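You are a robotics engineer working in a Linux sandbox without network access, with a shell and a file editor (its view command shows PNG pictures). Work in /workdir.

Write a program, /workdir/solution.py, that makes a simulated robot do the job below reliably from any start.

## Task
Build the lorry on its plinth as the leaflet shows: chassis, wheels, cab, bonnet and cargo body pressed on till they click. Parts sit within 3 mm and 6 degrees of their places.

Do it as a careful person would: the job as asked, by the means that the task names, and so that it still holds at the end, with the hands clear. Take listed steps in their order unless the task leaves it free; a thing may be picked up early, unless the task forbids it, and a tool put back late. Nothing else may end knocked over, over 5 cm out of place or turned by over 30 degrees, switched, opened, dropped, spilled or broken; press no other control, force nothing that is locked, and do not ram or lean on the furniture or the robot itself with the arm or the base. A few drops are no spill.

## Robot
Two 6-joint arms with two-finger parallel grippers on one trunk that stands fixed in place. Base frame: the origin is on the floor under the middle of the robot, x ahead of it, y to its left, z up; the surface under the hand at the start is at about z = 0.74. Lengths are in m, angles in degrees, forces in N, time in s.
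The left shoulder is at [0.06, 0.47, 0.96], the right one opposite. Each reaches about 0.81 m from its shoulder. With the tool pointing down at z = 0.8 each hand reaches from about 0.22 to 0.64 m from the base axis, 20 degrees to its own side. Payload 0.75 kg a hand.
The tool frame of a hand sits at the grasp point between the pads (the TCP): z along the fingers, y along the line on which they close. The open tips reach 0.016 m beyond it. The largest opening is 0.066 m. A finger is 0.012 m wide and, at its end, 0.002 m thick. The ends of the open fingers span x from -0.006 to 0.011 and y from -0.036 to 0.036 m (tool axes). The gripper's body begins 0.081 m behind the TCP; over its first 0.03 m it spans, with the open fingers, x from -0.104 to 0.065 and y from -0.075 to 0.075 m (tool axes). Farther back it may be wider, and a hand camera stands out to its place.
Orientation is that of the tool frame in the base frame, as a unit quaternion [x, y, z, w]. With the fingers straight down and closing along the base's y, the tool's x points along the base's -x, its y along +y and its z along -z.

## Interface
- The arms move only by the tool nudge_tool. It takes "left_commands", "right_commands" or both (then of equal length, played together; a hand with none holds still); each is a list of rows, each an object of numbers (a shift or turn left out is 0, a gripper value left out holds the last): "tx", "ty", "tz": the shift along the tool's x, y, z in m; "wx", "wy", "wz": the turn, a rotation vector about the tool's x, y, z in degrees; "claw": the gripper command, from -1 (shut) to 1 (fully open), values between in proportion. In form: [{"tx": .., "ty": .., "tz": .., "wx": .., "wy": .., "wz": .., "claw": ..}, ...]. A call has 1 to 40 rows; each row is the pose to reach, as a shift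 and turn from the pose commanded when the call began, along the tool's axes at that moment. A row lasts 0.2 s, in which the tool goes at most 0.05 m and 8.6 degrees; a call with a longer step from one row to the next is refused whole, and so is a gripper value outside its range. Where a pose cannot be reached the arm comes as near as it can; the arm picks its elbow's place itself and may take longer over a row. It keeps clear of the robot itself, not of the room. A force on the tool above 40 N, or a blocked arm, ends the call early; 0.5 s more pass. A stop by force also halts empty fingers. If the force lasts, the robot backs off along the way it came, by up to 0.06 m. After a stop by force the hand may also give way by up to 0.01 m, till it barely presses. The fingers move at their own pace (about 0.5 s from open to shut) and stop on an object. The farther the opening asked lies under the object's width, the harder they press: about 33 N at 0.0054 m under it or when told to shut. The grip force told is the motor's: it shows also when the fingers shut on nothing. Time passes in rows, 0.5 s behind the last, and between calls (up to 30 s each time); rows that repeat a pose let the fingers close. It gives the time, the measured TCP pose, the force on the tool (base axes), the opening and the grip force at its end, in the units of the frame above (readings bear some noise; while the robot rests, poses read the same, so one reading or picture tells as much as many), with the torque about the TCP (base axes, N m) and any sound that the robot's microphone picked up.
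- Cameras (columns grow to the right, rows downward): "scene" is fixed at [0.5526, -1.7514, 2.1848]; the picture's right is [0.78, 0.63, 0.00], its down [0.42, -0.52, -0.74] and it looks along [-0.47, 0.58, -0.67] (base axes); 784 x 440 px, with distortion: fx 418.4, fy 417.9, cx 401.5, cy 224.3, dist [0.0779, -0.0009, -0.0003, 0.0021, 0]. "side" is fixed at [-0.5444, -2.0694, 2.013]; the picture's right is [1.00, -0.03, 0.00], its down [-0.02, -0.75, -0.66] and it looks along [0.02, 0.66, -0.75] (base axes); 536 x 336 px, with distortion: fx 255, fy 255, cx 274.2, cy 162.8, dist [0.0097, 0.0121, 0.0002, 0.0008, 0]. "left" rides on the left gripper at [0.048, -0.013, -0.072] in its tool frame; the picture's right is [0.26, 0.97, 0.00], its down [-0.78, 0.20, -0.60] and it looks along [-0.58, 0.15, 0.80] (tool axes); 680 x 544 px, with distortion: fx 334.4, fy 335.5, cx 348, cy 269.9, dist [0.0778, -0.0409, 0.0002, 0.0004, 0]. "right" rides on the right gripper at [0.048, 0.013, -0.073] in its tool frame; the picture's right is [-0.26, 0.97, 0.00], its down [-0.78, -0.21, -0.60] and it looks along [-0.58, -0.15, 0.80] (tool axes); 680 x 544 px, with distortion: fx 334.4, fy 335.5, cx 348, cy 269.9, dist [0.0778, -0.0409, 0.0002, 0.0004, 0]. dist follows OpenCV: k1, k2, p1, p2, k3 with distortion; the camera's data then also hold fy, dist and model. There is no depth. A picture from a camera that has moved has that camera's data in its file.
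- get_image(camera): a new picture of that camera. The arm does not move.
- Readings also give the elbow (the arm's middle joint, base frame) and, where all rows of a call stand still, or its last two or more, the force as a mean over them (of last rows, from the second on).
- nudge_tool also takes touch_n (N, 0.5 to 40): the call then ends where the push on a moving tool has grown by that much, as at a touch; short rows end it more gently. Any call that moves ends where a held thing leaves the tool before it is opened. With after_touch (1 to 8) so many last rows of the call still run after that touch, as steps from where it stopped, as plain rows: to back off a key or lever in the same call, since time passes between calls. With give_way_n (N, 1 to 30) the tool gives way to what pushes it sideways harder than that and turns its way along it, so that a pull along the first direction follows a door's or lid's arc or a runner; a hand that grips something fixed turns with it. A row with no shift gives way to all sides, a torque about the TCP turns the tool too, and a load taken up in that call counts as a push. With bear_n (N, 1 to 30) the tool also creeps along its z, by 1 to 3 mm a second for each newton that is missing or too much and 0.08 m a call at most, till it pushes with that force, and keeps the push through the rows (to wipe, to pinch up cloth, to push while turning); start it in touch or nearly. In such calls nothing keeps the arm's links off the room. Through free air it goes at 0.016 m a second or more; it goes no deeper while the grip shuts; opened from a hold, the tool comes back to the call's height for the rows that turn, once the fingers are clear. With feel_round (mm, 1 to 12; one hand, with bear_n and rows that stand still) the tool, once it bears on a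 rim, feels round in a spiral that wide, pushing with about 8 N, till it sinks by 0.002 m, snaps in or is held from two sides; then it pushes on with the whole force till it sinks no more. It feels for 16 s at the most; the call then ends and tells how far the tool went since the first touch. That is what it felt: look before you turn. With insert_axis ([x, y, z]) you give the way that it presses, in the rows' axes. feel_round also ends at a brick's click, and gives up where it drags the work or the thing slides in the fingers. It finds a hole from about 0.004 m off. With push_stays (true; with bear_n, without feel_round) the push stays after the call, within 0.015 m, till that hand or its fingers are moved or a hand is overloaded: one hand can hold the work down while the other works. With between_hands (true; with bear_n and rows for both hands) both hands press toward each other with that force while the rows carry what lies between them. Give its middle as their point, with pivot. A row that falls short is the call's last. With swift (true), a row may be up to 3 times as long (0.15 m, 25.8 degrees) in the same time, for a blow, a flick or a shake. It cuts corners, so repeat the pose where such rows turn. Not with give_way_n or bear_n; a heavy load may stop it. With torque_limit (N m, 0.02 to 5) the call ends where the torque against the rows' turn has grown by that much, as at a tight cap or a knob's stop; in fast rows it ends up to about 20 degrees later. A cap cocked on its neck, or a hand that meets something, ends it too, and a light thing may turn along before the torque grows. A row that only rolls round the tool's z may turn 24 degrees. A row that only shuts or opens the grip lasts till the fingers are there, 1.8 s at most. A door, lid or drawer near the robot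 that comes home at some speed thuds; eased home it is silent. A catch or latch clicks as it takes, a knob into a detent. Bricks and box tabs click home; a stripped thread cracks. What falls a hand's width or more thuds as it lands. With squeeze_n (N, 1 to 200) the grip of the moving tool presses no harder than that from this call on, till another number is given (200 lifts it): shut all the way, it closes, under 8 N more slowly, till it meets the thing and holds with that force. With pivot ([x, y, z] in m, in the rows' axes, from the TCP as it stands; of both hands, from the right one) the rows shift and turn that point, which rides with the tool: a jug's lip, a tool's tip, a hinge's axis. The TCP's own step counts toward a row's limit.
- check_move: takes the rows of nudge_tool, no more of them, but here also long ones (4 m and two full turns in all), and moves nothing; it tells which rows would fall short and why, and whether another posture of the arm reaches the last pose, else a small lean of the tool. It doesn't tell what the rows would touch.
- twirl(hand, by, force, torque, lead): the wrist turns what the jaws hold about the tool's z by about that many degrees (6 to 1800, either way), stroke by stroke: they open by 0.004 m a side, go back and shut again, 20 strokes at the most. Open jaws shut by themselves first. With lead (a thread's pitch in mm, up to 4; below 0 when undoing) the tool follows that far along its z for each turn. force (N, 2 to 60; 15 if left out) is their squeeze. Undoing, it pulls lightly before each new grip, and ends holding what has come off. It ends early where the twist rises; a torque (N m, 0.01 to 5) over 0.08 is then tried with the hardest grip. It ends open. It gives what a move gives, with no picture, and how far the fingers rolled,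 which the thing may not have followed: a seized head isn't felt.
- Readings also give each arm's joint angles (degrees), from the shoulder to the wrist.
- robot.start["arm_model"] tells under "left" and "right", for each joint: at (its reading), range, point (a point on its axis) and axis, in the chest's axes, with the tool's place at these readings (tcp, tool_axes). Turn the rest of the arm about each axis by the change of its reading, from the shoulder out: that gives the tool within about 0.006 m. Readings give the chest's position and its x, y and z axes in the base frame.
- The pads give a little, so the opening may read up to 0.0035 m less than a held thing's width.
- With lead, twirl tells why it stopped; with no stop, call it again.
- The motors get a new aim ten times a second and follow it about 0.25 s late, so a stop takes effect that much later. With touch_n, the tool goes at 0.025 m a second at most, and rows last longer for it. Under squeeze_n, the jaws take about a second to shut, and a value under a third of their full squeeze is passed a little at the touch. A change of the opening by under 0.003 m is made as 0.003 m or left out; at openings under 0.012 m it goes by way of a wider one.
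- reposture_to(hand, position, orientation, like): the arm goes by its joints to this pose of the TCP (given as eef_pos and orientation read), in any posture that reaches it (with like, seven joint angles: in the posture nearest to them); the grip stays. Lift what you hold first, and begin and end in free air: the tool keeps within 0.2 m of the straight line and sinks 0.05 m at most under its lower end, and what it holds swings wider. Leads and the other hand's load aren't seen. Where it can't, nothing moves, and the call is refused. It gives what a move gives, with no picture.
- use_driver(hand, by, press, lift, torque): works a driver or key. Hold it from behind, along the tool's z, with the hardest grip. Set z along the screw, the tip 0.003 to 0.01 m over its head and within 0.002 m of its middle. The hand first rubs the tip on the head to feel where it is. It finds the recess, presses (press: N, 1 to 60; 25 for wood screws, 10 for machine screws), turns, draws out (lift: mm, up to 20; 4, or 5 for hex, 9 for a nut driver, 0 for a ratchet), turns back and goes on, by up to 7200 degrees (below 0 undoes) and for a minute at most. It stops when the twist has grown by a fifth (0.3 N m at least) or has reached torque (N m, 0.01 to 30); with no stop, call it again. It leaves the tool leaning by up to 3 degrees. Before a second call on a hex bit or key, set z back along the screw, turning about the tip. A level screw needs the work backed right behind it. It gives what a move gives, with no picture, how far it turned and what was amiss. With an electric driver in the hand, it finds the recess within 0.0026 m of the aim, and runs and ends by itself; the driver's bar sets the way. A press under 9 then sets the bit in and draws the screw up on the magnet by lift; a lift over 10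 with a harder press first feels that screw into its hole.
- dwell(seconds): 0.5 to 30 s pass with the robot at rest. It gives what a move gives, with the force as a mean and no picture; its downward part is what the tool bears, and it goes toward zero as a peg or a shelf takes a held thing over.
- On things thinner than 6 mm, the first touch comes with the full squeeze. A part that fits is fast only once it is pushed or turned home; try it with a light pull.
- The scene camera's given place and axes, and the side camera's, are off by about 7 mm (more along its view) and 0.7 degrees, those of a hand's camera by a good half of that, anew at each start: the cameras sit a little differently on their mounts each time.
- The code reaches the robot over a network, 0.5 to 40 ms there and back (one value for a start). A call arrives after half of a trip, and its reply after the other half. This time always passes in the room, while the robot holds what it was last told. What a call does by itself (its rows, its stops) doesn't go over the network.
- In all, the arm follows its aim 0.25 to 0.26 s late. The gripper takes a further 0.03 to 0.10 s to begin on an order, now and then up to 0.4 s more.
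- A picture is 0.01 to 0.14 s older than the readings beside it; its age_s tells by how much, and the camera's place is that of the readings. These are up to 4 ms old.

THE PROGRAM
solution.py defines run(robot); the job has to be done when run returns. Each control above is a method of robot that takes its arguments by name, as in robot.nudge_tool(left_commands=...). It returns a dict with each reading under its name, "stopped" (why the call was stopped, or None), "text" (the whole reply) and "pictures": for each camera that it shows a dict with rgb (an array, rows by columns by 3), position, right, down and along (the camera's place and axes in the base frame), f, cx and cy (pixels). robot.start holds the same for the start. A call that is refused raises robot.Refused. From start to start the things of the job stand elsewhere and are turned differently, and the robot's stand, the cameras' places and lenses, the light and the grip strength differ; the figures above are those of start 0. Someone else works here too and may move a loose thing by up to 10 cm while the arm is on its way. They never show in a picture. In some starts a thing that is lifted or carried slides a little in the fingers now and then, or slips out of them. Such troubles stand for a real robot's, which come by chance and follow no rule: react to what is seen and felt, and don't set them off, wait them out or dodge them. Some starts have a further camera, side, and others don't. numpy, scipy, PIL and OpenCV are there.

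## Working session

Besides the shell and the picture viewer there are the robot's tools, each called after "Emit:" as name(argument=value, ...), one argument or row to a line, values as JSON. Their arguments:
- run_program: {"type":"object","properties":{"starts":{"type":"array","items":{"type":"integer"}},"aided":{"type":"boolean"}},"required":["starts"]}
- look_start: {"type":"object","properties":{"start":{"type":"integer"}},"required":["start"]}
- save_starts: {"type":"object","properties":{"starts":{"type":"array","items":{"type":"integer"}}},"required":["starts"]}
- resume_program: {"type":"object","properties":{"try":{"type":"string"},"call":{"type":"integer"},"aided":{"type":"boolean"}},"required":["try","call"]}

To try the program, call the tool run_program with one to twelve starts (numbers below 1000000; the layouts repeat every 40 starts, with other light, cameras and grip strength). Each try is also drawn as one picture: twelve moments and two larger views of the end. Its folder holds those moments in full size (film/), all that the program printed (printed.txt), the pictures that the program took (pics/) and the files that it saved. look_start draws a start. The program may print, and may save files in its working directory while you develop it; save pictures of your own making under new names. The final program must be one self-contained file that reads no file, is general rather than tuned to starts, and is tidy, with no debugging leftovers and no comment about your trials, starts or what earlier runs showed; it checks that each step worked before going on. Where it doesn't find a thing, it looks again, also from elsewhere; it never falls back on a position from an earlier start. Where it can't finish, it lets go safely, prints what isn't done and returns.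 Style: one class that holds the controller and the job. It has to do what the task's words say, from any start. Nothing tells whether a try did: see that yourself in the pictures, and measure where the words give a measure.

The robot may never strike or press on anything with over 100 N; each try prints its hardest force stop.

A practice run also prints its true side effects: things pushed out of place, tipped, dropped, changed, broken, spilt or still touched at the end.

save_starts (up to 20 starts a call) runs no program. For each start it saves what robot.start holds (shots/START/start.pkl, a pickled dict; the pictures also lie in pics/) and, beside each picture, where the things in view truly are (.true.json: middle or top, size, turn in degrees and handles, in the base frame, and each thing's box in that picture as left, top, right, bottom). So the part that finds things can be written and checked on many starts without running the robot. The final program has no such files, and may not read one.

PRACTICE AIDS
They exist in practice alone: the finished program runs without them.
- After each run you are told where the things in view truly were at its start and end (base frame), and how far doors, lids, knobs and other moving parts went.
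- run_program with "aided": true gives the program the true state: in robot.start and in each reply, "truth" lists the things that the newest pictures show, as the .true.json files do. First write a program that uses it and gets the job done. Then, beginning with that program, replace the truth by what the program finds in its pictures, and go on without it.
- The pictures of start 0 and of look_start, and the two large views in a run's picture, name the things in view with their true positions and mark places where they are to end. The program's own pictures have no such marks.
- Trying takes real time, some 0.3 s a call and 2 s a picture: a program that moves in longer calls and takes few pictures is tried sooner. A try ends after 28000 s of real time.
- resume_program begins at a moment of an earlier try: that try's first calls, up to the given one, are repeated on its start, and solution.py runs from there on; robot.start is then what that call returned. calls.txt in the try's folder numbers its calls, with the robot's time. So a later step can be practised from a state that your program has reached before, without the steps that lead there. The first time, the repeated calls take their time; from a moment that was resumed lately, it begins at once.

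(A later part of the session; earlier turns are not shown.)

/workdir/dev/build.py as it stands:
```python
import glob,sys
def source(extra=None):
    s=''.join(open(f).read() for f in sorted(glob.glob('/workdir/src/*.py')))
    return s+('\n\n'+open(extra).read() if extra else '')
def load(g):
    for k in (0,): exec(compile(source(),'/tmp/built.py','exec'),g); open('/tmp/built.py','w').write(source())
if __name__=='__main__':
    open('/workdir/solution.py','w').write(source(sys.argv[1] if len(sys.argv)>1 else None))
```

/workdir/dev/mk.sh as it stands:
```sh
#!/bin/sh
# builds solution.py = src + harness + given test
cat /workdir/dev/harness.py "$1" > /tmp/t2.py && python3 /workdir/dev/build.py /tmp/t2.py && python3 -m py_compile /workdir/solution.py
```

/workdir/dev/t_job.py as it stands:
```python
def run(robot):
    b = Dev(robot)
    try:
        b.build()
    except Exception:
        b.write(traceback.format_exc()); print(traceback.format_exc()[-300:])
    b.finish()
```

```bash
cd /workdir && sed -n '/ 725 11 seat: plan/,/ 955 11 seat: result/p' runs/034_start0/log.txt | cut -c1-250 | grep -v "^  #" | head -70; echo; sed -n '/ 529 10 seat: plan/,/ 649 10 seat: result/p' runs/034_start15/log.txt | cut -c1-250 | grep -v "^  #" | tail -22
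```

```text
  725 11 seat: plan left 6.0 regrasp False hands 0 [-6.7 -0.  42.6] [173.9   0.   46.6]
  look [90] tool [ 0.4 -0.4  0.1] plinth [-0.  0.  0.] left:0.68/354 whee:0.33/139 whee:0.51/315 radi:0.40/81 bonn:0.49/118 seat:0.65/241 tank:0.70/172
  look [91] tool [-0.3 -0.3 -0.1] plinth [ 0. -0. -0.] left:0.66/315 whee:0.47/365 bonn:0.46/114 seat:0.70/269 tank:0.67/168
  look [92] tool [ 0.2 -0.1 -0.1] plinth [0. 0. 0.] left:0.71/284 whee:0.42/348 bonn:0.42/64 seat:0.63/208 tank:0.63/212
  look [93] tool [-0.3  0.6 -0.7] plinth [-0.1  0.1  0. ] hand [ 0.4 -0.2 -0.   0.  -0.1 -0.2] left:0.67/107 righ:0.58/159 plin:0.66/1252 stee:0.35/58 seat:0.59/198 roof:0.72/197 carg:0.58/262 drum:0.71/160
  look [94, 95] tool [-0.1  0.2 -0.1] plinth [ 0.1 -0.1  0. ] hand [-0.1  0.   0.   0.3  0.1 -0.2] left:0.71/295 righ:0.68/246 plin:0.63/2989 bonn:0.58/233 stee:0.37/251 seat:0.55/365 roof:0.73/200 tank:0.57/77 carg:0.68/453 drum:0.72/232
  look [96, 97] tool [ 0.   0.1 -0.1] plinth [-0.  0. -0.] hand [-0.  -0.   0.   0.  -0.1 -0.1] left:0.71/303 righ:0.66/239 plin:0.62/3020 bonn:0.59/236 stee:0.36/244 seat:0.43/79 seat:0.60/360 roof:0.72/201 tank:0.55/77 carg:0.67/460 drum:0.72/248
  788 11 seat: before [-1.7 -3.6 66.6] [-0.1 -0.   0.1]
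        truth: est-true rel. plinth [ 0.3 -0.1 -0.3] tilt 0 (plinth [-4.6  0.8  0.6])
  creep e50 n50 (left/aside/press) 52.5/0.5/1 50.4/0.8/0 47.4/1.0/-0 47.2/1.0/2 44.5/0.5/0 40.4/0.4/0 37.6/1.1/1 33.7/0.5/0 28.0/0.4/0 25.0/0.1/0 20.2/0.4/0 17.1/0.9/0 12.8/0.6/0 10.4/1.7/2 5.2/0.7/0 2.0/0.4/1 -3.3/0.7/0
  look [98, 99] tool [-0.4 -0.1 -0.2] plinth [-0.  0. -0.] hand [-0.1 -0.   0.2 -0.1 -0.  -0. ] left:0.74/320 righ:0.71/223 plin:0.62/3265 bonn:0.58/232 stee:0.33/191 seat:0.47/302 tank:0.56/77 carg:0.67/369 drum:0.70/152
  828 11 seat: crept [-2.3 -3.   9.8] [0.  0.1 0.1]
        truth: est-true rel. plinth [ 0.8 -0.3 -0.1] tilt 0 (plinth [-4.6  0.8  0.6])
  look [100, 101] tool [ 0.1 -0.3 -0. ] plinth [-0.  0. -0.] hand [-0.  -0.  -0.  -0.1 -0.  -0. ] left:0.73/324 righ:0.71/222 plin:0.62/3255 bonn:0.58/232 stee:0.34/191 seat:0.49/295 tank:0.56/76 carg:0.68/367 drum:0.70/154
  831 11 seat: before [-1.  -1.1 13.3] [-0.4  0.   0.1]
        truth: est-true rel. plinth [ 1.  -0.3 -0.6] tilt 0 (plinth [-4.6  0.8  0.5])
  creep e9 n103 (left/aside/press) 11.5/0.5/0 5.6/0.4/0 5.4/1.0/6 5.2/1.4/8 5.0/1.5/7 4.9/1.6/8 4.8/1.5/8 4.7/1.8/9 4.2/2.0/7 4.0/2.0/8 2.9/2.1/7 2.5/1.9/7 2.3/2.1/8 0.9/2.6/7 -0.3/2.6/7
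  910 11 seat: search seat from 0.36 [0.3 1.6 2.7] [ 1.5 -1.  -0.8]
  look [102, 103] tool [-0.4  0.2 -0.4] plinth [ 0.4 -0.1 -0. ] hand [ 1.2 -0.7 -2.5  0.6 -0.3  1.6] left:0.74/333 righ:0.71/218 plin:0.61/3247 bonn:0.57/232 stee:0.32/191 seat:0.43/255 tank:0.57/76 carg:0.69/295 drum:0.71/143
  910 11 seat: crept [0.7 0.7 2.7] [ 1.3 -0.6 -2.1]
        truth: est-true rel. plinth [0.5 0.9 1.8] tilt 2 (plinth [-4.2  0.8  0.5])
  915 11 seat: search seat from 0.44 [0. 0. 0.] [0. 0. 0.]
  look [104, 105] tool [0.3 0.1 0. ] plinth [-0.2 -0.  -0. ] hand [-0.2 -0.2  0.4 -0.5  0.2 -0.4] left:0.73/332 righ:0.71/224 plin:0.62/3241 bonn:0.57/231 stee:0.34/191 seat:0.43/283 tank:0.55/76 carg:0.67/367 drum:0.72/156
  920 11 seat: search seat from 0.44 [0. 0. 0.] [0. 0. 0.]
  look [106, 107] tool [-0.2  0.1 -0.2] plinth [ 0.  0. -0.] hand [-0.1 -0.1  0.3 -0.3 -0.1 -0.1] left:0.73/342 righ:0.71/226 plin:0.62/3275 bonn:0.56/231 stee:0.35/191 seat:0.44/287 roof:0.72/43 tank:0.55/76 carg:0.69/325 drum:0.71/150
  920 11 seat: before [-0.7  1.5 12.9] [-0.2  0.2  0.3]
        truth: est-true rel. plinth [0.4 0.2 1.1] tilt 2 (plinth [-4.3  0.8  0.5])
  creep e9 n31 (left/aside/press) 13.6/1.0/0 13.1/0.7/-2 11.5/0.6/1 10.8/0.6/-2 10.7/0.7/1 8.8/0.0/0 7.5/0.3/0 7.6/0.5/1 7.4/1.0/1 7.4/0.9/-2 6.0/0.6/2 3.1/0.5/0 1.7/0.7/1 1.7/0.9/3 1.6/1.2/5 1.5/1.4/8
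  947 11 seat: search seat from 0.43 [0. 0. 0.] [0. 0. 0.]
  look [108, 109] tool [-0.1 -0.2 -0.4] plinth [ 0.1 -0.   0. ] hand [ 0.2 -0.1 -0.5 -0.3  0.   0. ] left:0.74/351 righ:0.71/216 plin:0.62/3277 bonn:0.56/231 stee:0.33/191 seat:0.44/257 tank:0.56/76 carg:0.69/282 drum:0.70/142
  947 11 seat: crept [0.7 0.4 2.3] [-0.  -0.4  0.3]
        truth: est-true rel. plinth [0.6 0.1 1.5] tilt 2 (plinth [-4.3  0.8  0.5])
  look [110, 111] tool [0.  0.3 0.1] plinth [ 0.   0.1 -0. ] left:0.74/444 righ:0.70/221 plin:0.61/3670 bonn:0.56/229 stee:0.34/191 seat:0.45/224 seat:0.50/327 roof:0.70/58 tank:0.55/76 carg:0.67/439 drum:0.71/245
  955 11 seat: result [ 0.3 -0.   1.7] score 0.50 click False 

  look [69] tool [ 0.4  0.  -0.1] plinth [-0.  0.  0.] left:0.86/208 bonn:0.55/513 seat:0.69/223 tank:0.58/365
  look [70] tool [ 0.  -0.2  0.3] plinth [ 0. -0.  0.] left:0.86/199 bonn:0.50/228 seat:0.66/236 tank:0.55/363
  look [71] tool [-1.6  0.2  0.1] plinth [-0.1  0.2 -0.3] hand [-0.3  0.1  0.6  0.7 -0.4  0.1] left:0.68/180 righ:0.57/159 plin:0.64/1106 stee:0.38/101 seat:0.58/195 roof:0.69/179 carg:0.15/280 drum:0.64/167
  look [72, 73] tool [-0.   0.1 -0.1] plinth [-0.  -0.1  0.1] hand [-0.3  0.5  0.8  1.1 -0.4 -0. ] left:0.71/269 righ:0.64/244 plin:0.63/3092 whee:0.47/142 whee:0.60/146 radi:0.57/91 engi:0.62/74 bonn:0.63/398 stee:0.41/282 seat:0.60/490 roof:0.68/15
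  look [74, 75] tool [-0.4  0.1 -0.4] plinth [0. 0. 0.] hand [-0.   0.1 -0.   0.2  0.1  0.1] left:0.71/271 righ:0.64/244 plin:0.64/3157 whee:0.46/141 whee:0.59/146 radi:0.58/80 engi:0.62/74 bonn:0.63/397 stee:0.43/304 seat:0.57/520 roof:0.72/180 tank
  576 10 seat: before [ 0.3  4.4 67.1] [ 0.2 -0.1  0.1]
        truth: est-true rel. plinth [ 0.8 -0.3 -0.9] tilt 1 (plinth [0.9 4.4 0.5])
  creep e50 n49 (left/aside/press) 53.3/1.3/0 50.7/1.3/0 50.5/0.1/-0 47.8/0.1/1 47.3/0.3/1 44.3/1.4/-0 40.3/1.6/0 36.2/0.8/0 32.4/1.1/0 27.9/1.4/0 25.4/2.5/0 20.8/0.2/0 15.8/1.2/0 11.7/1.7/1 8.8/2.3/0 2.8/1.0/1 -1.8/1.8/3
  615 10 seat: search seat from 0.45 [0. 0. 0.] [0. 0. 0.]
  look [76, 77] tool [-0.3 -0.6  0.6] plinth [ 0.  -0.1  0. ] hand [ 0.1 -0.1 -0.4 -0.1  0.2  0.1] left:0.75/256 righ:0.63/262 plin:0.62/3386 whee:0.48/144 whee:0.59/145 radi:0.59/111 engi:0.59/77 bonn:0.62/397 stee:0.36/374 seat:0.46/292 tank:0.42/5
  615 10 seat: crept [ 1.1  8.2 11. ] [ 0.  -0.3 -0.3]
        truth: est-true rel. plinth [ 0.3 -0.3 -0.9] tilt 1 (plinth [0.9 4.4 0.5])
  look [78, 79] tool [-0.2  0.3 -0.1] plinth [0. 0. 0.] hand [ 0.   0.1 -0.   0.1 -0.   0. ] left:0.76/230 righ:0.64/255 plin:0.63/3335 whee:0.49/144 whee:0.60/144 radi:0.60/110 engi:0.59/77 bonn:0.62/397 stee:0.35/329 seat:0.48/284 tank:0.42/53 carg
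  620 10 seat: before [ 0.1 -0.1 14.5] [-0.1  0.3  0.1]
        truth: est-true rel. plinth [ 0.7 -0.5 -0.4] tilt 1 (plinth [0.9 4.4 0.5])
  creep e9 n27 (left/aside/press) 14.5/0.6/0 13.6/0.5/0 12.0/0.2/0 10.2/0.5/0 10.6/1.1/3 9.2/0.4/0 7.3/0.6/0 7.3/0.7/3 7.1/0.6/3 6.0/0.8/1 5.5/0.8/-1 5.1/0.6/0 5.2/0.6/0 5.1/0.7/1 5.1/0.9/1 5.1/0.9/2 5.1/1.1/3 4.8/1.5/4 4.6/1.8/4 4.6/2.0/5 4.5/2.0/6 
  642 10 seat: search seat from 0.43 [0. 0. 0.] [0. 0. 0.]
  look [80, 81] tool [ 0.1 -0.2 -0. ] plinth [ 0.2 -0.2  0. ] hand [ 0.6 -0.1 -0.4 -0.1 -2.1  0.1] left:0.77/217 righ:0.64/260 plin:0.63/3166 whee:0.49/141 whee:0.59/144 radi:0.59/111 engi:0.60/74 bonn:0.62/397 stee:0.34/275 seat:0.44/204 tank:0.43/5
  642 10 seat: crept [ 0.2 -0.4 -0.1] [ 0.7  2.2 -0.1]
        truth: est-true rel. plinth [ 0.6 -0.1  0.1] tilt 2 (plinth [1.1 4.2 0.5])
  look [82, 83] tool [-0.6 -0.8 -1.2] plinth [ 0.1 -0.3  0. ] left:0.63/279 righ:0.50/250 plin:0.46/3632 whee:0.49/141 whee:0.57/144 radi:0.59/112 engi:0.58/73 bonn:0.61/396 stee:0.31/357 seat:0.57/238 tank:0.43/54 carg:0.15/678 drum:0.58/421
  649 10 seat: result [ 0.8 -1.9  1.8] score 0.57 click False 
```

```bash
cd /workdir && sed -n '/ 555 19 tailgate: plan/,/ 639 19 tailgate: plan/p' runs/034_start5/log.txt | cut -c1-250
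```

```text
  555 19 tailgate: plan right 5.4 regrasp False hands 1 [-0.  -4.4 30.7] [-105.7  105.7   35.9]
  #405 nudge_ l n20 [ 148.7  353.  -203. ] F[-0.5 -0.6 -0.9] w64.4 g0 
  #406 nudge_ r n2 [0. 0. 0.] F[-0.3 -0.6  0.4] w27.6 g0 
  #407 nudge_ r n16 [181.6  75.3 -71.4] F[1.6 0.7 0.1] w27.6 g0 
  look [85] tool [-0.6 -0.1  0. ] plinth [-0. -0.  0.] righ:0.72/421 plin:0.55/293 wind:0.72/248 roof:0.32/137 tail:0.62/198
  #410 nudge_ r n5 [ 1.6 -1.3 25.7] F[-2.5 -1.2 -0.7] w27.6 g0 
  look [86] tool [ 0.1 -0.3 -0.4] plinth [-0. -0.  0.] righ:0.66/395 plin:0.55/275 wind:0.72/240 roof:0.32/139 tail:0.61/206
  #413 nudge_ r n4 [ 0.4 -0.2 20.5] F[-0.7 -0.7 -1.1] w27.6 g0 
  look [87] tool [-0.2 -0.3 -0.1] plinth [-0. -0.  0.] righ:0.64/339 plin:0.55/306 wind:0.59/197 roof:0.33/141 tail:0.59/212
  #416 nudge_ r n2 [0. 0. 0.] F[0.9 0.4 0.2] w2.8 g34 
  #417 nudge_ r n5 [-19.2   1.9 -22.5] F[ 0.   0.1 -1. ] w2.8 g33 
  #418 nudge_ r n13 [-137.1  222.4   59.7] F[ 2.1  2.6 -0.2] w2.8 g33 
  look [88] tool [-0.3  0.1  0.1] plinth [ 0.2  0.7 -0. ] hand [-0.1 -0.  -0.4  0.1 -0.3 -0.2] righ:0.84/91 plin:0.63/582 engi:0.48/48 tail:0.68/210
  #421 nudge_ l n2 [0. 0. 0.] F[ 0.5 -0.1  0. ] w28.3 g0 
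  #422 nudge_ l n3 [0.1 0.  0.3] F[ 0.7 -0.4 -0.8] w28.3 g0 
  584 19 tailgate: SETBACK RuntimeError('no clear way') 
    at attempt><lambda>>fit>hand_over>seize>clasp>travel>fail
  #424 nudge_ r n10 [ -2.3  -0.1 -45.2] F[-0.5 -1.  -0.4] w2.8 g33 
  #425 nudge_ r n28 [  61.4  364.8 -199.3] F[1.2 0.  0.7] w2.8 g33 
  #426 nudge_ r n28 [ 25.  391.1 224.1] F[-2.  -2.3  0. ] w2.8 g33 
  look [89] tool [-0.6 -1.1 -0.4] plinth [-0.5  0.5 -0. ] hand [-0.   0.1 -0.2 -0.  -0.1 -0.1] righ:0.86/186 plin:0.70/364 bonn:0.49/96 tail:0.72/210
  #429 nudge_ r n4 [8.  0.1 8.5] F[ 0.5  0.5 -0.4] w2.8 g33 
  creep e0 n11 (left/aside/press) 4.0/0.2/0 3.0/0.6/0 2.9/0.6/-0 2.2/0.7/0 1.9/0.9/1 1.2/0.5/0 -0.2/0.6/0 -0.6/0.5/1 -0.6/0.1/-0 -0.5/0.7/1 -0.5/0.8/1
  #442 nudge_ r n2 [0. 0. 0.] F[-1.4 -0.2  0.7] w15.7 g0 
  #443 nudge_ r n6 [ -7.2  -1.8 -51.5] F[-0.8 -0.1 -0.9] w15.7 g0 
  look [90] tool [-0.2  0.2 -0. ] plinth [ 0.1  0.  -0.1] left:0.61/53 righ:0.86/205 plin:0.77/361 tail:0.65/249
  #446 nudge_ r n27 [  51.5  277.4 -319. ] F[1.2 0.3 0.8] w15.7 g0 
  #447 nudge_ r n2 [0. 0. 0.] F[-0.1 -0.5 -1.2] w66.1 g0 
  #448 nudge_ r n21 [ 54.2 406.1 160.9] F[-0.6 -1.4 -0.8] w66.1 g0 
  look [91] tool [-0.3  0.5  0.4] plinth [ 0.2 -0.9  0. ] left:0.40/90 righ:0.74/459 plin:0.59/1220 wind:0.68/65 roof:0.50/83
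  #451 nudge_ r n9 [ 40.3 -28.3  18.7] F[ 0.  -0.2 -0.8] w66.1 g0 
  look [92] tool [-0.2 -0.3 -0.4] plinth [ 0.1 -0.   0. ] left:0.54/55 righ:0.80/182 plin:0.65/683 whee:0.62/103 whee:0.46/71 engi:0.44/78 cab:0.53/164 bonn:0.55/246 stee:0.36/64 seat:0.40/42 seat:0.43/61 roof:0.41/187
  #454 nudge_ r n19 [-80.6  -3.6  21.9] F[-1.6 -4.  -0.3] w66.1 g0 
  look [93] tool [ 0.3  0.3 -0.4] plinth [-0.  -0.1  0. ] righ:0.71/431 plin:0.55/147 whee:0.61/126
  639 19 tailgate: judge tailgate found True sure True at [301.6 -80.  761.1] up [-0.  0. 10.] | 1753(c1456 s0.69 n667) 16(c-826 s0.32 n701) 0(c0 s0.00 n0) -3(c-158 s0.13 n16) 
  639 19 tailgate: plan left 2.1 regrasp False hands 0 [ 0.  21.3 31.5] [114.9 114.9 -22.9]
```

```bash
cd /workdir && rm -rf dev/bak/src_034 && cp -r src dev/bak/src_034 && sh dev/mk.sh dev/t_job.py && df -h /workdir | tail -1 && du -sh runs
```

```text
/dev/vda        252G   13G   69G  15% /
9.9G	runs
```

Emit:
run_program(
  starts=[58,61,62,63,64,65,68,70],
  aided=true,
)

```text
start 58: the program ran to its end; ended at 2541 s after 1994 calls; force stops 0; side effects: none; picture: runs/035_start58/film.png
truly, at the start (base frame, m): slate plinth middle [0.458, 0.056, 0.768], turned -87.0 degrees; lorry engine middle [0.358, 0.311, 0.765], turned 153.0 degrees; lorry radiator middle [0.332, 0.387, 0.77], turned -90.0 degrees; lorry seat middle [0.531, 0.506, 0.766], turned 170.0 degrees; lorry seat middle [0.511, 0.405, 0.77], turned -131.0 degrees; steering column middle [0.497, 0.359, 0.767], turned -102.0 degrees; lorry windscreen middle [0.572, -0.249, 0.767], turned -90.0 degrees; cab roof middle [0.548, -0.088, 0.756], turned -165.0 degrees; lorry fuel tank middle [0.614, 0.446, 0.763], turned -179.0 degrees; oil drum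 middle [0.458, -0.09, 0.769], turned 146.0 degrees; oil drum middle [0.579, -0.338, 0.769], turned -156.0 degrees; tailgate middle [0.53, -0.249, 0.761], turned -90.0 degrees; lorry chassis middle [0.458, 0.217, 0.764], turned -90.0 degrees; lorry cab middle [0.578, 0.335, 0.787], turned -90.0 degrees; lorry bonnet middle [0.427, 0.351, 0.773], turned -90.0 degrees; cargo body middle [0.319, -0.127, 0.772], turned 159.0 degrees
truly, at the end (base frame, m): slate plinth middle [0.453, 0.079, 0.768], turned -87.0 degrees; lorry engine middle [0.358, 0.075, 0.815], turned -87.0 degrees; lorry radiator middle [0.322, 0.073, 0.82], turned -87.0 degrees; lorry seat middle [0.435, 0.057, 0.829], turned -87.0 degrees; lorry seat middle [0.433, 0.099, 0.829], turned -87.0 degrees; lorry windscreen middle [0.397, 0.076, 0.851], turned -87.0 degrees; cab roof middle [0.422, 0.078, 0.878], turned -87.0 degrees; lorry fuel tank middle [0.464, 0.08, 0.813], turned -87.0 degrees; oil drum middle [0.502, 0.103, 0.835], turned 71.0 degrees; oil drum middle [0.504, 0.059, 0.835], turned -128.0 degrees; tailgate middle [0.592, 0.086, 0.827], turned -87.0 degrees; lorry chassis middle [0.451, 0.079, 0.79], turned -87.0 degrees; lorry cab middle [0.422, 0.078, 0.838], turned -87.0 degrees; lorry bonnet middle [0.357, 0.074, 0.817], turned -87.0 degrees; cargo body middle [0.538, 0.083, 0.822], turned -87.0 degrees; lorry wheel middle [0.352, 0.115, 0.781], turned -178.0 degrees
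Setback: stopped in row 10 (left hand): the held thing left the tool; the commanded pose is now the measured one
The lorry is built.

start 61: the program ran to its end; ended at 2645 s after 2041 calls; force stops 0; side effects: none; picture: runs/035_start61/film.png
truly, at the start (base frame, m): slate plinth middle [0.475, 0.046, 0.768], turned -89.0 degrees; lorry engine middle [0.312, 0.298, 0.765], turned -52.0 degrees; lorry radiator middle [0.368, 0.303, 0.77], turned -87.0 degrees; lorry seat middle [0.405, 0.504, 0.767], turned -53.0 degrees; lorry seat middle [0.508, 0.395, 0.77], turned -90.0 degrees; steering column middle [0.365, 0.363, 0.767], turned -72.0 degrees; lorry windscreen middle [0.594, -0.26, 0.767], turned -89.0 degrees; cab roof middle [0.57, -0.139, 0.756], turned -89.0 degrees; lorry fuel tank middle [0.607, 0.449, 0.763], turned 106.0 degrees; oil drum middle [0.486, -0.094, 0.769], turned 21.0 degrees; oil drum middle [0.565, -0.397, 0.769], turned 98.0 degrees; tailgate middle [0.552, -0.261, 0.761], turned -89.0 degrees; lorry chassis middle [0.471, 0.203, 0.764], turned -85.0 degrees; lorry cab middle [0.578, 0.335, 0.787], turned -90.0 degrees; lorry bonnet middle [0.427, 0.351, 0.773], turned -90.0 degrees; cargo body middle [0.374, -0.138, 0.772], turned 168.0 degrees
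truly, at the end (base frame, m): slate plinth middle [0.471, 0.084, 0.768], turned -90.0 degrees; lorry engine middle [0.375, 0.083, 0.815], turned -89.0 degrees; lorry radiator middle [0.339, 0.083, 0.82], turned -90.0 degrees; lorry seat middle [0.451, 0.104, 0.829], turned -89.0 degrees; lorry seat middle [0.452, 0.063, 0.829], turned -89.0 degrees; lorry windscreen middle [0.414, 0.083, 0.851], turned -89.0 degrees; cab roof middle [0.44, 0.084, 0.878], turned -89.0 degrees; lorry fuel tank middle [0.482, 0.084, 0.813], turned -89.0 degrees; oil drum middle [0.52, 0.106, 0.835], turned -58.0 degrees; oil drum middle [0.521, 0.062, 0.835], turned -138.0 degrees; tailgate middle [0.61, 0.085, 0.827], turned -89.0 degrees; lorry chassis middle [0.469, 0.084, 0.79], turned -89.0 degrees; lorry cab middle [0.44, 0.083, 0.838], turned -89.0 degrees; lorry bonnet middle [0.374, 0.083, 0.817], turned -89.0 degrees; cargo body middle [0.556, 0.085, 0.822], turned -89.0 degrees; lorry wheel middle [0.37, 0.124, 0.781], turned 1.0 degrees
Setback: the chassis is not where it was
Setback: the windscreen does not go down
The lorry is built.

start 62: the program ran to its end; ended at 2380 s after 1809 calls; force stops 0; side effects: none; picture: runs/035_start62/film.png
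truly, at the start (base frame, m): slate plinth middle [0.451, 0.057, 0.768], turned -93.0 degrees; lorry engine middle [0.338, 0.317, 0.765], turned -90.0 degrees; lorry radiator middle [0.318, 0.396, 0.77], turned 25.0 degrees; lorry seat middle [0.536, 0.433, 0.77], turned -138.0 degrees; lorry seat middle [0.321, 0.518, 0.752], turned 26.0 degrees; steering column middle [0.487, 0.386, 0.767], turned -91.0 degrees; lorry windscreen middle [0.6, -0.253, 0.767], turned -90.0 degrees; cab roof middle [0.578, -0.131, 0.756], turned -90.0 degrees; lorry fuel tank middle [0.582, 0.443, 0.763], turned -90.0 degrees; oil drum middle [0.471, -0.095, 0.769], turned -158.0 degrees; oil drum middle [0.543, -0.375, 0.769], turned 94.0 degrees; tailgate middle [0.558, -0.253, 0.761], turned -90.0 degrees; lorry chassis middle [0.458, 0.217, 0.764], turned -90.0 degrees; lorry cab middle [0.578, 0.335, 0.787], turned -90.0 degrees; lorry bonnet middle [0.427, 0.351, 0.773], turned -90.0 degrees; cargo body middle [0.372, -0.133, 0.772], turned -90.0 degrees
truly, at the end (base frame, m): slate plinth middle [0.446, 0.075, 0.768], turned -91.0 degrees; lorry radiator middle [0.314, 0.078, 0.82], turned -91.0 degrees; lorry seat middle [0.427, 0.096, 0.829], turned -91.0 degrees; lorry windscreen middle [0.389, 0.076, 0.851], turned -91.0 degrees; cab roof middle [0.415, 0.076, 0.878], turned -91.0 degrees; lorry fuel tank middle [0.457, 0.075, 0.813], turned 89.0 degrees; oil drum middle [0.496, 0.096, 0.835], turned 110.0 degrees; oil drum middle [0.495, 0.053, 0.835], turned -110.0 degrees; tailgate middle [0.585, 0.073, 0.827], turned -91.0 degrees; lorry chassis middle [0.444, 0.075, 0.79], turned -91.0 degrees; lorry cab middle [0.415, 0.076, 0.838], turned -91.0 degrees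; lorry bonnet middle [0.349, 0.077, 0.817], turned -91.0 degrees; cargo body middle [0.531, 0.074, 0.822], turned -91.0 degrees; lorry wheel middle [0.347, 0.118, 0.781], turned -1.0 degrees; lorry wheel middle [0.532, 0.115, 0.781], turned 179.0 degrees; lorry wheel middle [0.345, 0.036, 0.781], turned 176.0 degrees
Setback: the fingers missed the seat
Setback: the fingers missed the seat
The lorry is built.

start 63: the program ran to its end; ended at 2583 s after 1897 calls; force stops 0; side effects: none; picture: runs/035_start63/film.png
truly, at the start (base frame, m): slate plinth middle [0.458, 0.057, 0.768], turned -86.0 degrees; lorry engine middle [0.34, 0.303, 0.765], turned -79.0 degrees; lorry radiator middle [0.312, 0.372, 0.77], turned -123.0 degrees; lorry seat middle [0.508, 0.457, 0.77], turned -90.0 degrees; lorry seat middle [0.541, 0.409, 0.77], turned -80.0 degrees; steering column middle [0.501, 0.342, 0.767], turned -147.0 degrees; lorry windscreen middle [0.586, -0.264, 0.767], turned -91.0 degrees; cab roof middle [0.566, -0.123, 0.756], turned -88.0 degrees; lorry fuel tank middle [0.618, 0.445, 0.763], turned -122.0 degrees; oil drum middle [0.504, -0.118, 0.769], turned -74.0 degrees; oil drum middle [0.566, -0.352, 0.769], turned 113.0 degrees; tailgate middle [0.544, -0.263, 0.761], turned -91.0 degrees; lorry chassis middle [0.458, 0.217, 0.764], turned -90.0 degrees; lorry cab middle [0.578, 0.335, 0.787], turned -90.0 degrees; lorry bonnet middle [0.427, 0.351, 0.773], turned -90.0 degrees; cargo body middle [0.361, -0.139, 0.772], turned -91.0 degrees
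truly, at the end (base frame, m): slate plinth middle [0.455, 0.084, 0.768], turned -88.0 degrees; lorry engine middle [0.359, 0.08, 0.815], turned -88.0 degrees; lorry radiator middle [0.323, 0.079, 0.82], turned 92.0 degrees; lorry seat middle [0.435, 0.104, 0.829], turned -88.0 degrees; lorry windscreen middle [0.398, 0.082, 0.851], turned -88.0 degrees; cab roof middle [0.423, 0.083, 0.878], turned -88.0 degrees; lorry fuel tank middle [0.465, 0.085, 0.813], turned 92.0 degrees; oil drum middle [0.504, 0.108, 0.835], turned 26.0 degrees; oil drum middle [0.505, 0.064, 0.835], turned -87.0 degrees; tailgate middle [0.594, 0.09, 0.827], turned -88.0 degrees; lorry chassis middle [0.453, 0.084, 0.79], turned -88.0 degrees; lorry cab middle [0.424, 0.083, 0.838], turned -88.0 degrees; lorry bonnet middle [0.358, 0.08, 0.817], turned -88.0 degrees; cargo body middle [0.54, 0.088, 0.822], turned -88.0 degrees; lorry wheel middle [0.353, 0.121, 0.781], turned 2.0 degrees; lorry wheel middle [0.538, 0.129, 0.781], turned -178.0 degrees
Setback: stopped in row 5 (left hand): the held thing left the tool; the commanded pose is now the measured one
The lorry is built.

start 64: the program ran to its end; ended at 2821 s after 2083 calls; force stops 0; side effects: none; picture: runs/035_start64/film.png
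truly, at the start (base frame, m): slate plinth middle [0.465, 0.045, 0.768], turned -90.0 degrees; lorry engine middle [0.338, 0.317, 0.765], turned -90.0 degrees; lorry radiator middle [0.518, 0.475, 0.77], turned 129.0 degrees; lorry seat middle [0.429, 0.52, 0.753], turned -105.0 degrees; lorry seat middle [0.315, 0.396, 0.77], turned 36.0 degrees; steering column middle [0.508, 0.323, 0.767], turned -90.0 degrees; lorry windscreen middle [0.6, -0.253, 0.767], turned -90.0 degrees; cab roof middle [0.578, -0.11, 0.756], turned 106.0 degrees; lorry fuel tank middle [0.61, 0.425, 0.763], turned 153.0 degrees; oil drum middle [0.471, -0.041, 0.761], turned -142.0 degrees; oil drum middle [0.501, -0.196, 0.769], turned 179.0 degrees; tailgate middle [0.558, -0.253, 0.761], turned -90.0 degrees; lorry chassis middle [0.458, 0.217, 0.764], turned -90.0 degrees; lorry cab middle [0.578, 0.335, 0.787], turned -90.0 degrees; lorry bonnet middle [0.427, 0.351, 0.773], turned -90.0 degrees; cargo body middle [0.372, -0.133, 0.772], turned -90.0 degrees
truly, at the end (base frame, m): slate plinth middle [0.462, 0.071, 0.768], turned -90.0 degrees; lorry radiator middle [0.33, 0.071, 0.82], turned 90.0 degrees; lorry windscreen middle [0.405, 0.071, 0.851], turned -90.0 degrees; cab roof middle [0.431, 0.071, 0.878], turned -90.0 degrees; lorry chassis middle [0.46, 0.071, 0.79], turned -90.0 degrees; lorry bonnet middle [0.365, 0.07, 0.817], turned -90.0 degrees; cargo body middle [0.547, 0.071, 0.822], turned -90.0 degrees; lorry wheel middle [0.362, 0.029, 0.781], turned -180.0 degrees; chassis parts board middle [0.46, 0.325, 0.753], turned -90.0 degrees; body parts board middle [0.46, -0.231, 0.753], turned -91.0 degrees; hut roof middle [0.568, -0.695, 0.772], turned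 -90.0 degrees
Setback: stopped in row 6 (left hand): the held thing left the tool; the commanded pose is now the measured one
The lorry is built.

start 65: the program ran to its end; ended at 2402 s after 1807 calls; force stops 0; side effects: none; picture: runs/035_start65/film.png
truly, at the start (base frame, m): slate plinth middle [0.45, 0.037, 0.768], turned -90.0 degrees; lorry engine middle [0.47, 0.509, 0.761], turned -85.0 degrees; lorry radiator middle [0.325, 0.523, 0.746], turned -4.0 degrees; lorry seat middle [0.404, 0.506, 0.766], turned -68.0 degrees; lorry seat middle [0.324, 0.413, 0.77], turned 6.0 degrees; steering column middle [0.511, 0.291, 0.767], turned 1.0 degrees; lorry windscreen middle [0.6, -0.253, 0.767], turned -90.0 degrees; cab roof middle [0.578, -0.131, 0.756], turned -90.0 degrees; lorry fuel tank middle [0.594, 0.44, 0.763], turned -23.0 degrees; oil drum middle [0.462, -0.118, 0.769], turned 1.0 degrees; oil drum middle [0.503, -0.247, 0.769], turned 120.0 degrees; tailgate middle [0.558, -0.253, 0.761], turned -90.0 degrees; lorry chassis middle [0.458, 0.217, 0.764], turned -90.0 degrees; lorry cab middle [0.578, 0.335, 0.787], turned -90.0 degrees; lorry bonnet middle [0.427, 0.351, 0.773], turned -90.0 degrees; cargo body middle [0.329, -0.135, 0.772], turned 95.0 degrees
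truly, at the end (base frame, m): slate plinth middle [0.443, 0.079, 0.768], turned -89.0 degrees; lorry engine middle [0.347, 0.077, 0.815], turned -89.0 degrees; lorry radiator middle [0.311, 0.077, 0.82], turned 90.0 degrees; lorry seat middle [0.423, 0.099, 0.829], turned -89.0 degrees; lorry seat middle [0.424, 0.058, 0.829], turned -89.0 degrees; steering column middle [0.4, 0.057, 0.827], turned -51.0 degrees; lorry windscreen middle [0.386, 0.078, 0.851], turned -89.0 degrees; cab roof middle [0.412, 0.078, 0.878], turned -89.0 degrees; lorry fuel tank middle [0.454, 0.079, 0.813], turned 91.0 degrees; oil drum middle [0.493, 0.058, 0.835], turned 121.0 degrees; oil drum middle [0.492, 0.101, 0.835], turned -113.0 degrees; tailgate middle [0.582, 0.081, 0.827], turned -89.0 degrees; lorry chassis middle [0.441, 0.079, 0.79], turned -89.0 degrees; lorry cab middle [0.412, 0.078, 0.838], turned -89.0 degrees; lorry bonnet middle [0.346, 0.077, 0.817], turned -89.0 degrees; cargo body middle [0.528, 0.08, 0.822], turned -89.0 degrees
Setback: stopped in row 5 (right hand): the held thing left the tool; the commanded pose is now the measured one
The lorry is built.

start 68: the program ran to its end; ended at 2548 s after 1863 calls; force stops 0; side effects: none; picture: runs/035_start68/film.png
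truly, at the start (base frame, m): slate plinth middle [0.37, 0.053, 0.768], turned -91.0 degrees; lorry radiator middle [0.324, 0.295, 0.77], turned 169.0 degrees; lorry seat middle [0.293, 0.491, 0.77], turned 179.0 degrees; lorry seat middle [0.421, 0.504, 0.767], turned -52.0 degrees; steering column middle [0.352, 0.498, 0.759], turned -168.0 degrees; lorry windscreen middle [0.499, -0.252, 0.767], turned -91.0 degrees; cab roof middle [0.468, -0.121, 0.756], turned -102.0 degrees; lorry fuel tank middle [0.482, 0.443, 0.763], turned -90.0 degrees; oil drum middle [0.369, -0.072, 0.769], turned -15.0 degrees; oil drum middle [0.453, -0.363, 0.769], turned -135.0 degrees; tailgate middle [0.457, -0.251, 0.761], turned -91.0 degrees; lorry chassis middle [0.358, 0.217, 0.764], turned -90.0 degrees; lorry cab middle [0.478, 0.335, 0.787], turned -90.0 degrees; lorry bonnet middle [0.326, 0.389, 0.773], turned -5.0 degrees; cargo body middle [0.272, -0.129, 0.772], turned -91.0 degrees; lorry wheel middle [0.242, 0.453, 0.774], turned 150.0 degrees
truly, at the end (base frame, m): slate plinth middle [0.37, 0.057, 0.768], turned -91.0 degrees; lorry radiator middle [0.238, 0.06, 0.82], turned 89.0 degrees; lorry windscreen middle [0.314, 0.059, 0.851], turned -92.0 degrees; cab roof middle [0.339, 0.057, 0.878], turned -91.0 degrees; lorry fuel tank middle [0.381, 0.056, 0.813], turned 89.0 degrees; oil drum middle [0.421, 0.078, 0.835], turned -24.0 degrees; oil drum middle [0.42, 0.034, 0.835], turned -5.0 degrees; tailgate middle [0.509, 0.054, 0.827], turned -91.0 degrees; lorry chassis middle [0.368, 0.057, 0.79], turned -91.0 degrees; lorry cab middle [0.339, 0.058, 0.838], turned -91.0 degrees; lorry bonnet middle [0.273, 0.059, 0.817], turned -91.0 degrees;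 cargo body middle [0.455, 0.055, 0.822], turned -91.0 degrees; lorry wheel middle [0.456, 0.096, 0.781], turned 179.0 degrees; lorry wheel middle [0.269, 0.018, 0.781], turned -1.0 degrees; lorry wheel middle [0.454, 0.014, 0.781], turned -1.0 degrees; lorry wheel middle [0.475, 0.054, 0.823], turned -7.0 degrees
Setback: the steering is nowhere to be seen
The lorry is built.

start 70: the program ran to its end; ended at 2473 s after 1889 calls; force stops 0; side effects: none; picture: runs/035_start70/film.png
truly, at the start (base frame, m): slate plinth middle [0.451, 0.053, 0.768], turned -93.0 degrees; lorry engine middle [0.322, 0.3, 0.765], turned -146.0 degrees; lorry radiator middle [0.337, 0.372, 0.77], turned -34.0 degrees; lorry seat middle [0.409, 0.523, 0.752], turned -38.0 degrees; lorry seat middle [0.514, 0.382, 0.77], turned 76.0 degrees; steering column middle [0.502, 0.303, 0.767], turned 26.0 degrees; lorry windscreen middle [0.589, -0.264, 0.767], turned -93.0 degrees; cab roof middle [0.575, -0.097, 0.756], turned -21.0 degrees; lorry fuel tank middle [0.582, 0.443, 0.763], turned -90.0 degrees; oil drum middle [0.485, -0.09, 0.769], turned -14.0 degrees; oil drum middle [0.353, -0.228, 0.769], turned -22.0 degrees; tailgate middle [0.547, -0.262, 0.761], turned -93.0 degrees; lorry chassis middle [0.458, 0.217, 0.764], turned -90.0 degrees; lorry cab middle [0.578, 0.335, 0.787], turned -90.0 degrees; lorry bonnet middle [0.427, 0.351, 0.773], turned -90.0 degrees; cargo body middle [0.367, -0.132, 0.772], turned -93.0 degrees
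truly, at the end (base frame, m): slate plinth middle [0.45, 0.074, 0.768], turned -92.0 degrees; lorry radiator middle [0.318, 0.078, 0.82], turned -92.0 degrees; lorry seat middle [0.432, 0.095, 0.829], turned -92.0 degrees; lorry windscreen middle [0.393, 0.076, 0.851], turned -92.0 degrees; cab roof middle [0.419, 0.075, 0.878], turned -92.0 degrees; lorry fuel tank middle [0.461, 0.074, 0.813], turned 88.0 degrees; oil drum middle [0.501, 0.095, 0.835], turned -111.0 degrees; oil drum middle [0.499, 0.051, 0.835], turned -66.0 degrees; tailgate middle [0.589, 0.07, 0.827], turned -92.0 degrees; lorry chassis middle [0.448, 0.074, 0.79], turned -92.0 degrees; lorry cab middle [0.419, 0.075, 0.838], turned -92.0 degrees; lorry bonnet middle [0.353, 0.077, 0.817], turned -92.0 degrees; cargo body middle [0.535, 0.072, 0.822], turned -92.0 degrees; lorry wheel middle [0.351, 0.118, 0.781], turned -2.0 degrees; lorry wheel middle [0.536, 0.113, 0.781], turned 178.0 degrees; lorry wheel middle [0.555, 0.071, 0.823], turned 61.0 degrees
The lorry is built.
```

```bash
cd /workdir; for s in 58 61 62 63 64 65 68 70; do echo "== $s"; grep -E "SETBACK|    at |again|heard: (pop|thud)|push back|end: found|shoved" runs/035_start$s/log.txt | grep -v judge | cut -c1-200; echo "snaps $(grep -c 'heard: snap' runs/035_start$s/log.txt)"; grep "result" runs/035_start$s/log.txt | awk '{printf "%s%s ", $2, ($NF=="True"?"c":"")}'; echo; done
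```

```text
== 58
  #1433 nudge_ l n24 [  13.9 -180.8  -43.4] F[-1.8  1.2 -1.1] w0.0 g26 heard: thud | stopped in row 10 (left hand): the held thing left the tool; the commanded pose is now the measured one
 1761 14 tank: SETBACK RuntimeError('stopped in row 10 (left hand): the held thing left the tool; the commanded pose is now the measured one') 
    at attempt><lambda>>fit>insert>hover>travel>follow>drive
 2471 end: push back left [[-1.6, -1.3, -0.1], [-0.6, -0.6, 0.4]] [69.8 -8.9  0. ] [ 0.  -0.   0.3]
 2541 end: found [-2.1  2.2 -0.1] [-0.  -0.  -0.2]
snaps 9
0c 1c 2c 3c 4c 5 6 7c 8c 9 10 11 12 13 14 15c 16 17 18c 19 
== 61
  135 0 chassis: SETBACK RuntimeError('the chassis is not where it was') 
    at attempt><lambda>>fit>take>seize>clasp>fail
 1595 12 windscreen: SETBACK RuntimeError('the windscreen does not go down') 
    at attempt><lambda>>fit>insert>lower>fail
 2574 end: push back left [[-1.6, -1.6, -1.4], [0.1, -0.6, -0.7]] [ 91.8 -11.7   0. ] [-0.  -0.   0.3]
 2644 end: found [-3.  13.3 -0. ] [-0.  -0.  -0.4]
snaps 9
0c 1c 2c 3c 4c 5 6 7c 8c 9 10 11 12 13 14 15c 16 17 18c 19 
== 62
 1334 11 seat: SETBACK RuntimeError('the fingers missed the seat') 
    at attempt><lambda>>fit>take>seize>clasp>fail
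 1385 11 seat: SETBACK RuntimeError('the fingers missed the seat') 
    at attempt><lambda>>fit>take>seize>clasp>fail
 2319 end: push back left [[-1.6, -1.5, -0.3], [-0.3, -0.6, 0.5]] [62.8 -9.2 -0. ] [-0.  -0.  -1.8]
 2380 end: found [-4.9  3.8 -0.1] [-0.  -0.   1.5]
snaps 9
0c 1c 2c 3c 4c 5 6 7c 8c 9 10 11 12 13 14 15c 16 17 18c 19 
== 63
  912 7 cab: SETBACK RuntimeError('stopped in row 5 (left hand): the held thing left the tool; the commanded pose is now the measured one') 
    at attempt><lambda>>fit>take>follow>drive
  #653 nudge_ l n2 [0. 0. 0.] F[-0.7  0.4 -0.3] w66.0 g0 heard: thud
  #1060 nudge_ l n3 [-0.3  0.5 -0.2] F[ 0.9  0.1 -1. ] w24.8 g33 heard: pop
 1815 13 roof: again 7 
 2517 end: push back left [[-1.6, -1.6, -0.7], [-0.7, -1.0, -0.3]] [77.3 -9.1  0. ] [-0.  -0.   1.4]
 2583 end: found [-3.5  9.7 -0.2] [-0.  -0.  -1.1]
snaps 10
0c 1c 2c 3c 4c 5 6 7c 8c 9 10 11 12 13 14 15c 16 17 18c 19 
== 64
  204 survey: shoved [-0.5  3.   0. ] [ 0.  -0.  -0.4]
  #618 nudge_ l n24 [  68.5 -232.7  -45. ] F[-1.3  0.4 -1.7] w0.0 g26 heard: thud | stopped in row 6 (left hand): the held thing left the tool; the commanded pose is now the measured one
  962 6 engine: SETBACK RuntimeError('stopped in row 6 (left hand): the held thing left the tool; the commanded pose is now the measured one') 
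    at attempt><lambda>>fit>insert>hover>travel>follow>drive
 2680 end: push back left [[-1.6, -1.4, -0.2], [0.1, -0.3, 0.6]] [ 89.5 -12.    0. ] [ 0.  -0.  -0.5]
 2744 end: found [-2.7  2.4 -0.1] [-0.  -0.   0.5]
 2821 end: shoved [0.5 3.6 0.1] [ 0.  -0.  -0.7]
snaps 9
0c 1c 2c 3c 4c 5 6 7c 8c 9 10 11 12 13 14 15c 16 17 18c 19 
== 65
 1564 13 roof: SETBACK RuntimeError('stopped in row 5 (right hand): the held thing left the tool; the commanded pose is now the measured one') 
    at attempt><lambda>>fit>insert>hover>travel>follow>drive
 2334 end: push back left [[-1.6, -1.6, -0.5], [-0.5, -0.8, 0.1]] [64.4 -8.8  0. ] [-0.  -0.  -0.7]
 2402 end: found [-6.7  7.1 -0. ] [-0.  -0.   0.8]
snaps 9
0c 1c 2c 3c 4c 5 6 7c 8c 9 10 11 12 13 14 15c 16 17 18c 19 
== 68
 1204 9 steering: SETBACK RuntimeError('the steering is nowhere to be seen') 
    at attempt><lambda>>fit>locate>fail
snaps 9
0c 1c 2c 3c 4c 5 6 7c 8c 9 10 11 12 13 14 15c 16 17 18c 19 
== 70
 2409 end: push back left [[-1.6, -0.7, 0.5], [-0.2, 0.3, 1.3]] [68.9 -9.5 -0. ] [-0.   0.  -0.8]
 2473 end: found [-1.4  5.6 -0. ] [-0.  -0.   1.4]
snaps 9
0c 1c 2c 3c 4c 5 6 7c 8c 9 10 11 12 13 14 15c 16 17 18c 19 
```

View /workdir/runs/035_start64/film.png

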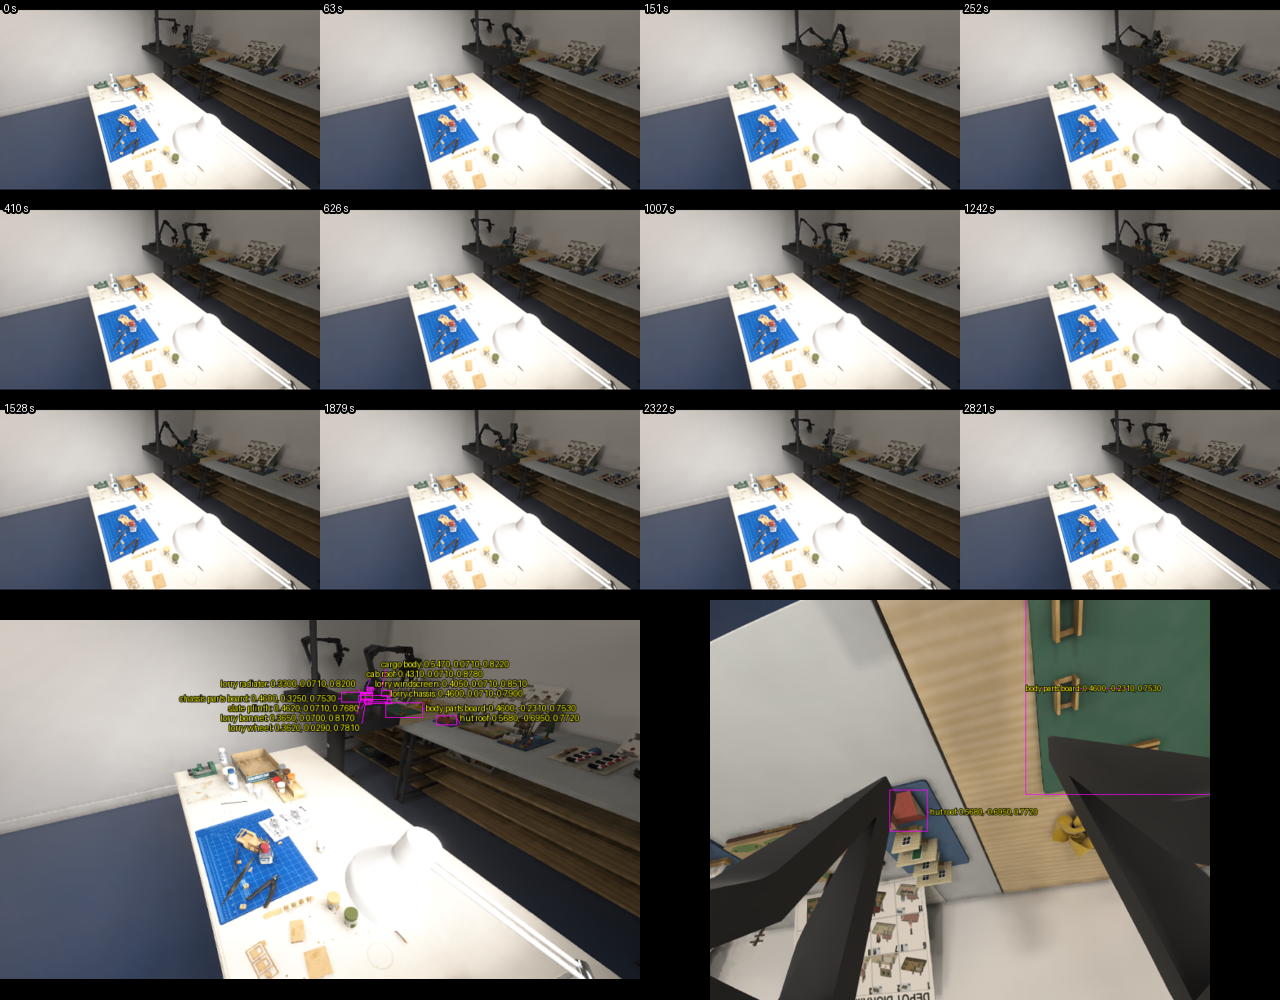

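```bash
cd /workdir && ls runs/035_start64 | grep -v "^ov" ; ls runs/035_start64/pics | tail -8; cat > /tmp/last.py <<'EOF'
import cv2,glob,os,sys,numpy as np
ims=[]
for d in sys.argv[1:]:
    files=sorted((p for p in glob.glob(f'/workdir/runs/{d}/pics/*.png') if '/000_' not in p),key=lambda p:int(os.path.basename(p).split('_')[0]))
    k=-1
    im=cv2.imread(files[k]); im=(255*(im/255.)**0.75).astype(np.uint8); cv2.putText(im,d,(5,30),0,0.9,(0,255,0),2); ims.append(cv2.resize(im,(476,381),interpolation=cv2.INTER_AREA))
ims+=[ims[0]*0]*(-len(ims)%4)
cv2.imwrite('/tmp/last.png',np.vstack([np.hstack(ims[k:k+4]) for k in range(0,len(ims),4)]))
EOF
python3 /tmp/last.py $(cd runs; ls -d 035_*)
```

```text
calls.pkl
calls.txt
film
film.png
log.txt
pics
printed.txt
servo.pkl
solution.py
views.pkl
977_left.json
977_left.png
978_right.json
978_right.png
991_left.json
991_left.png
992_right.json
992_right.png
```

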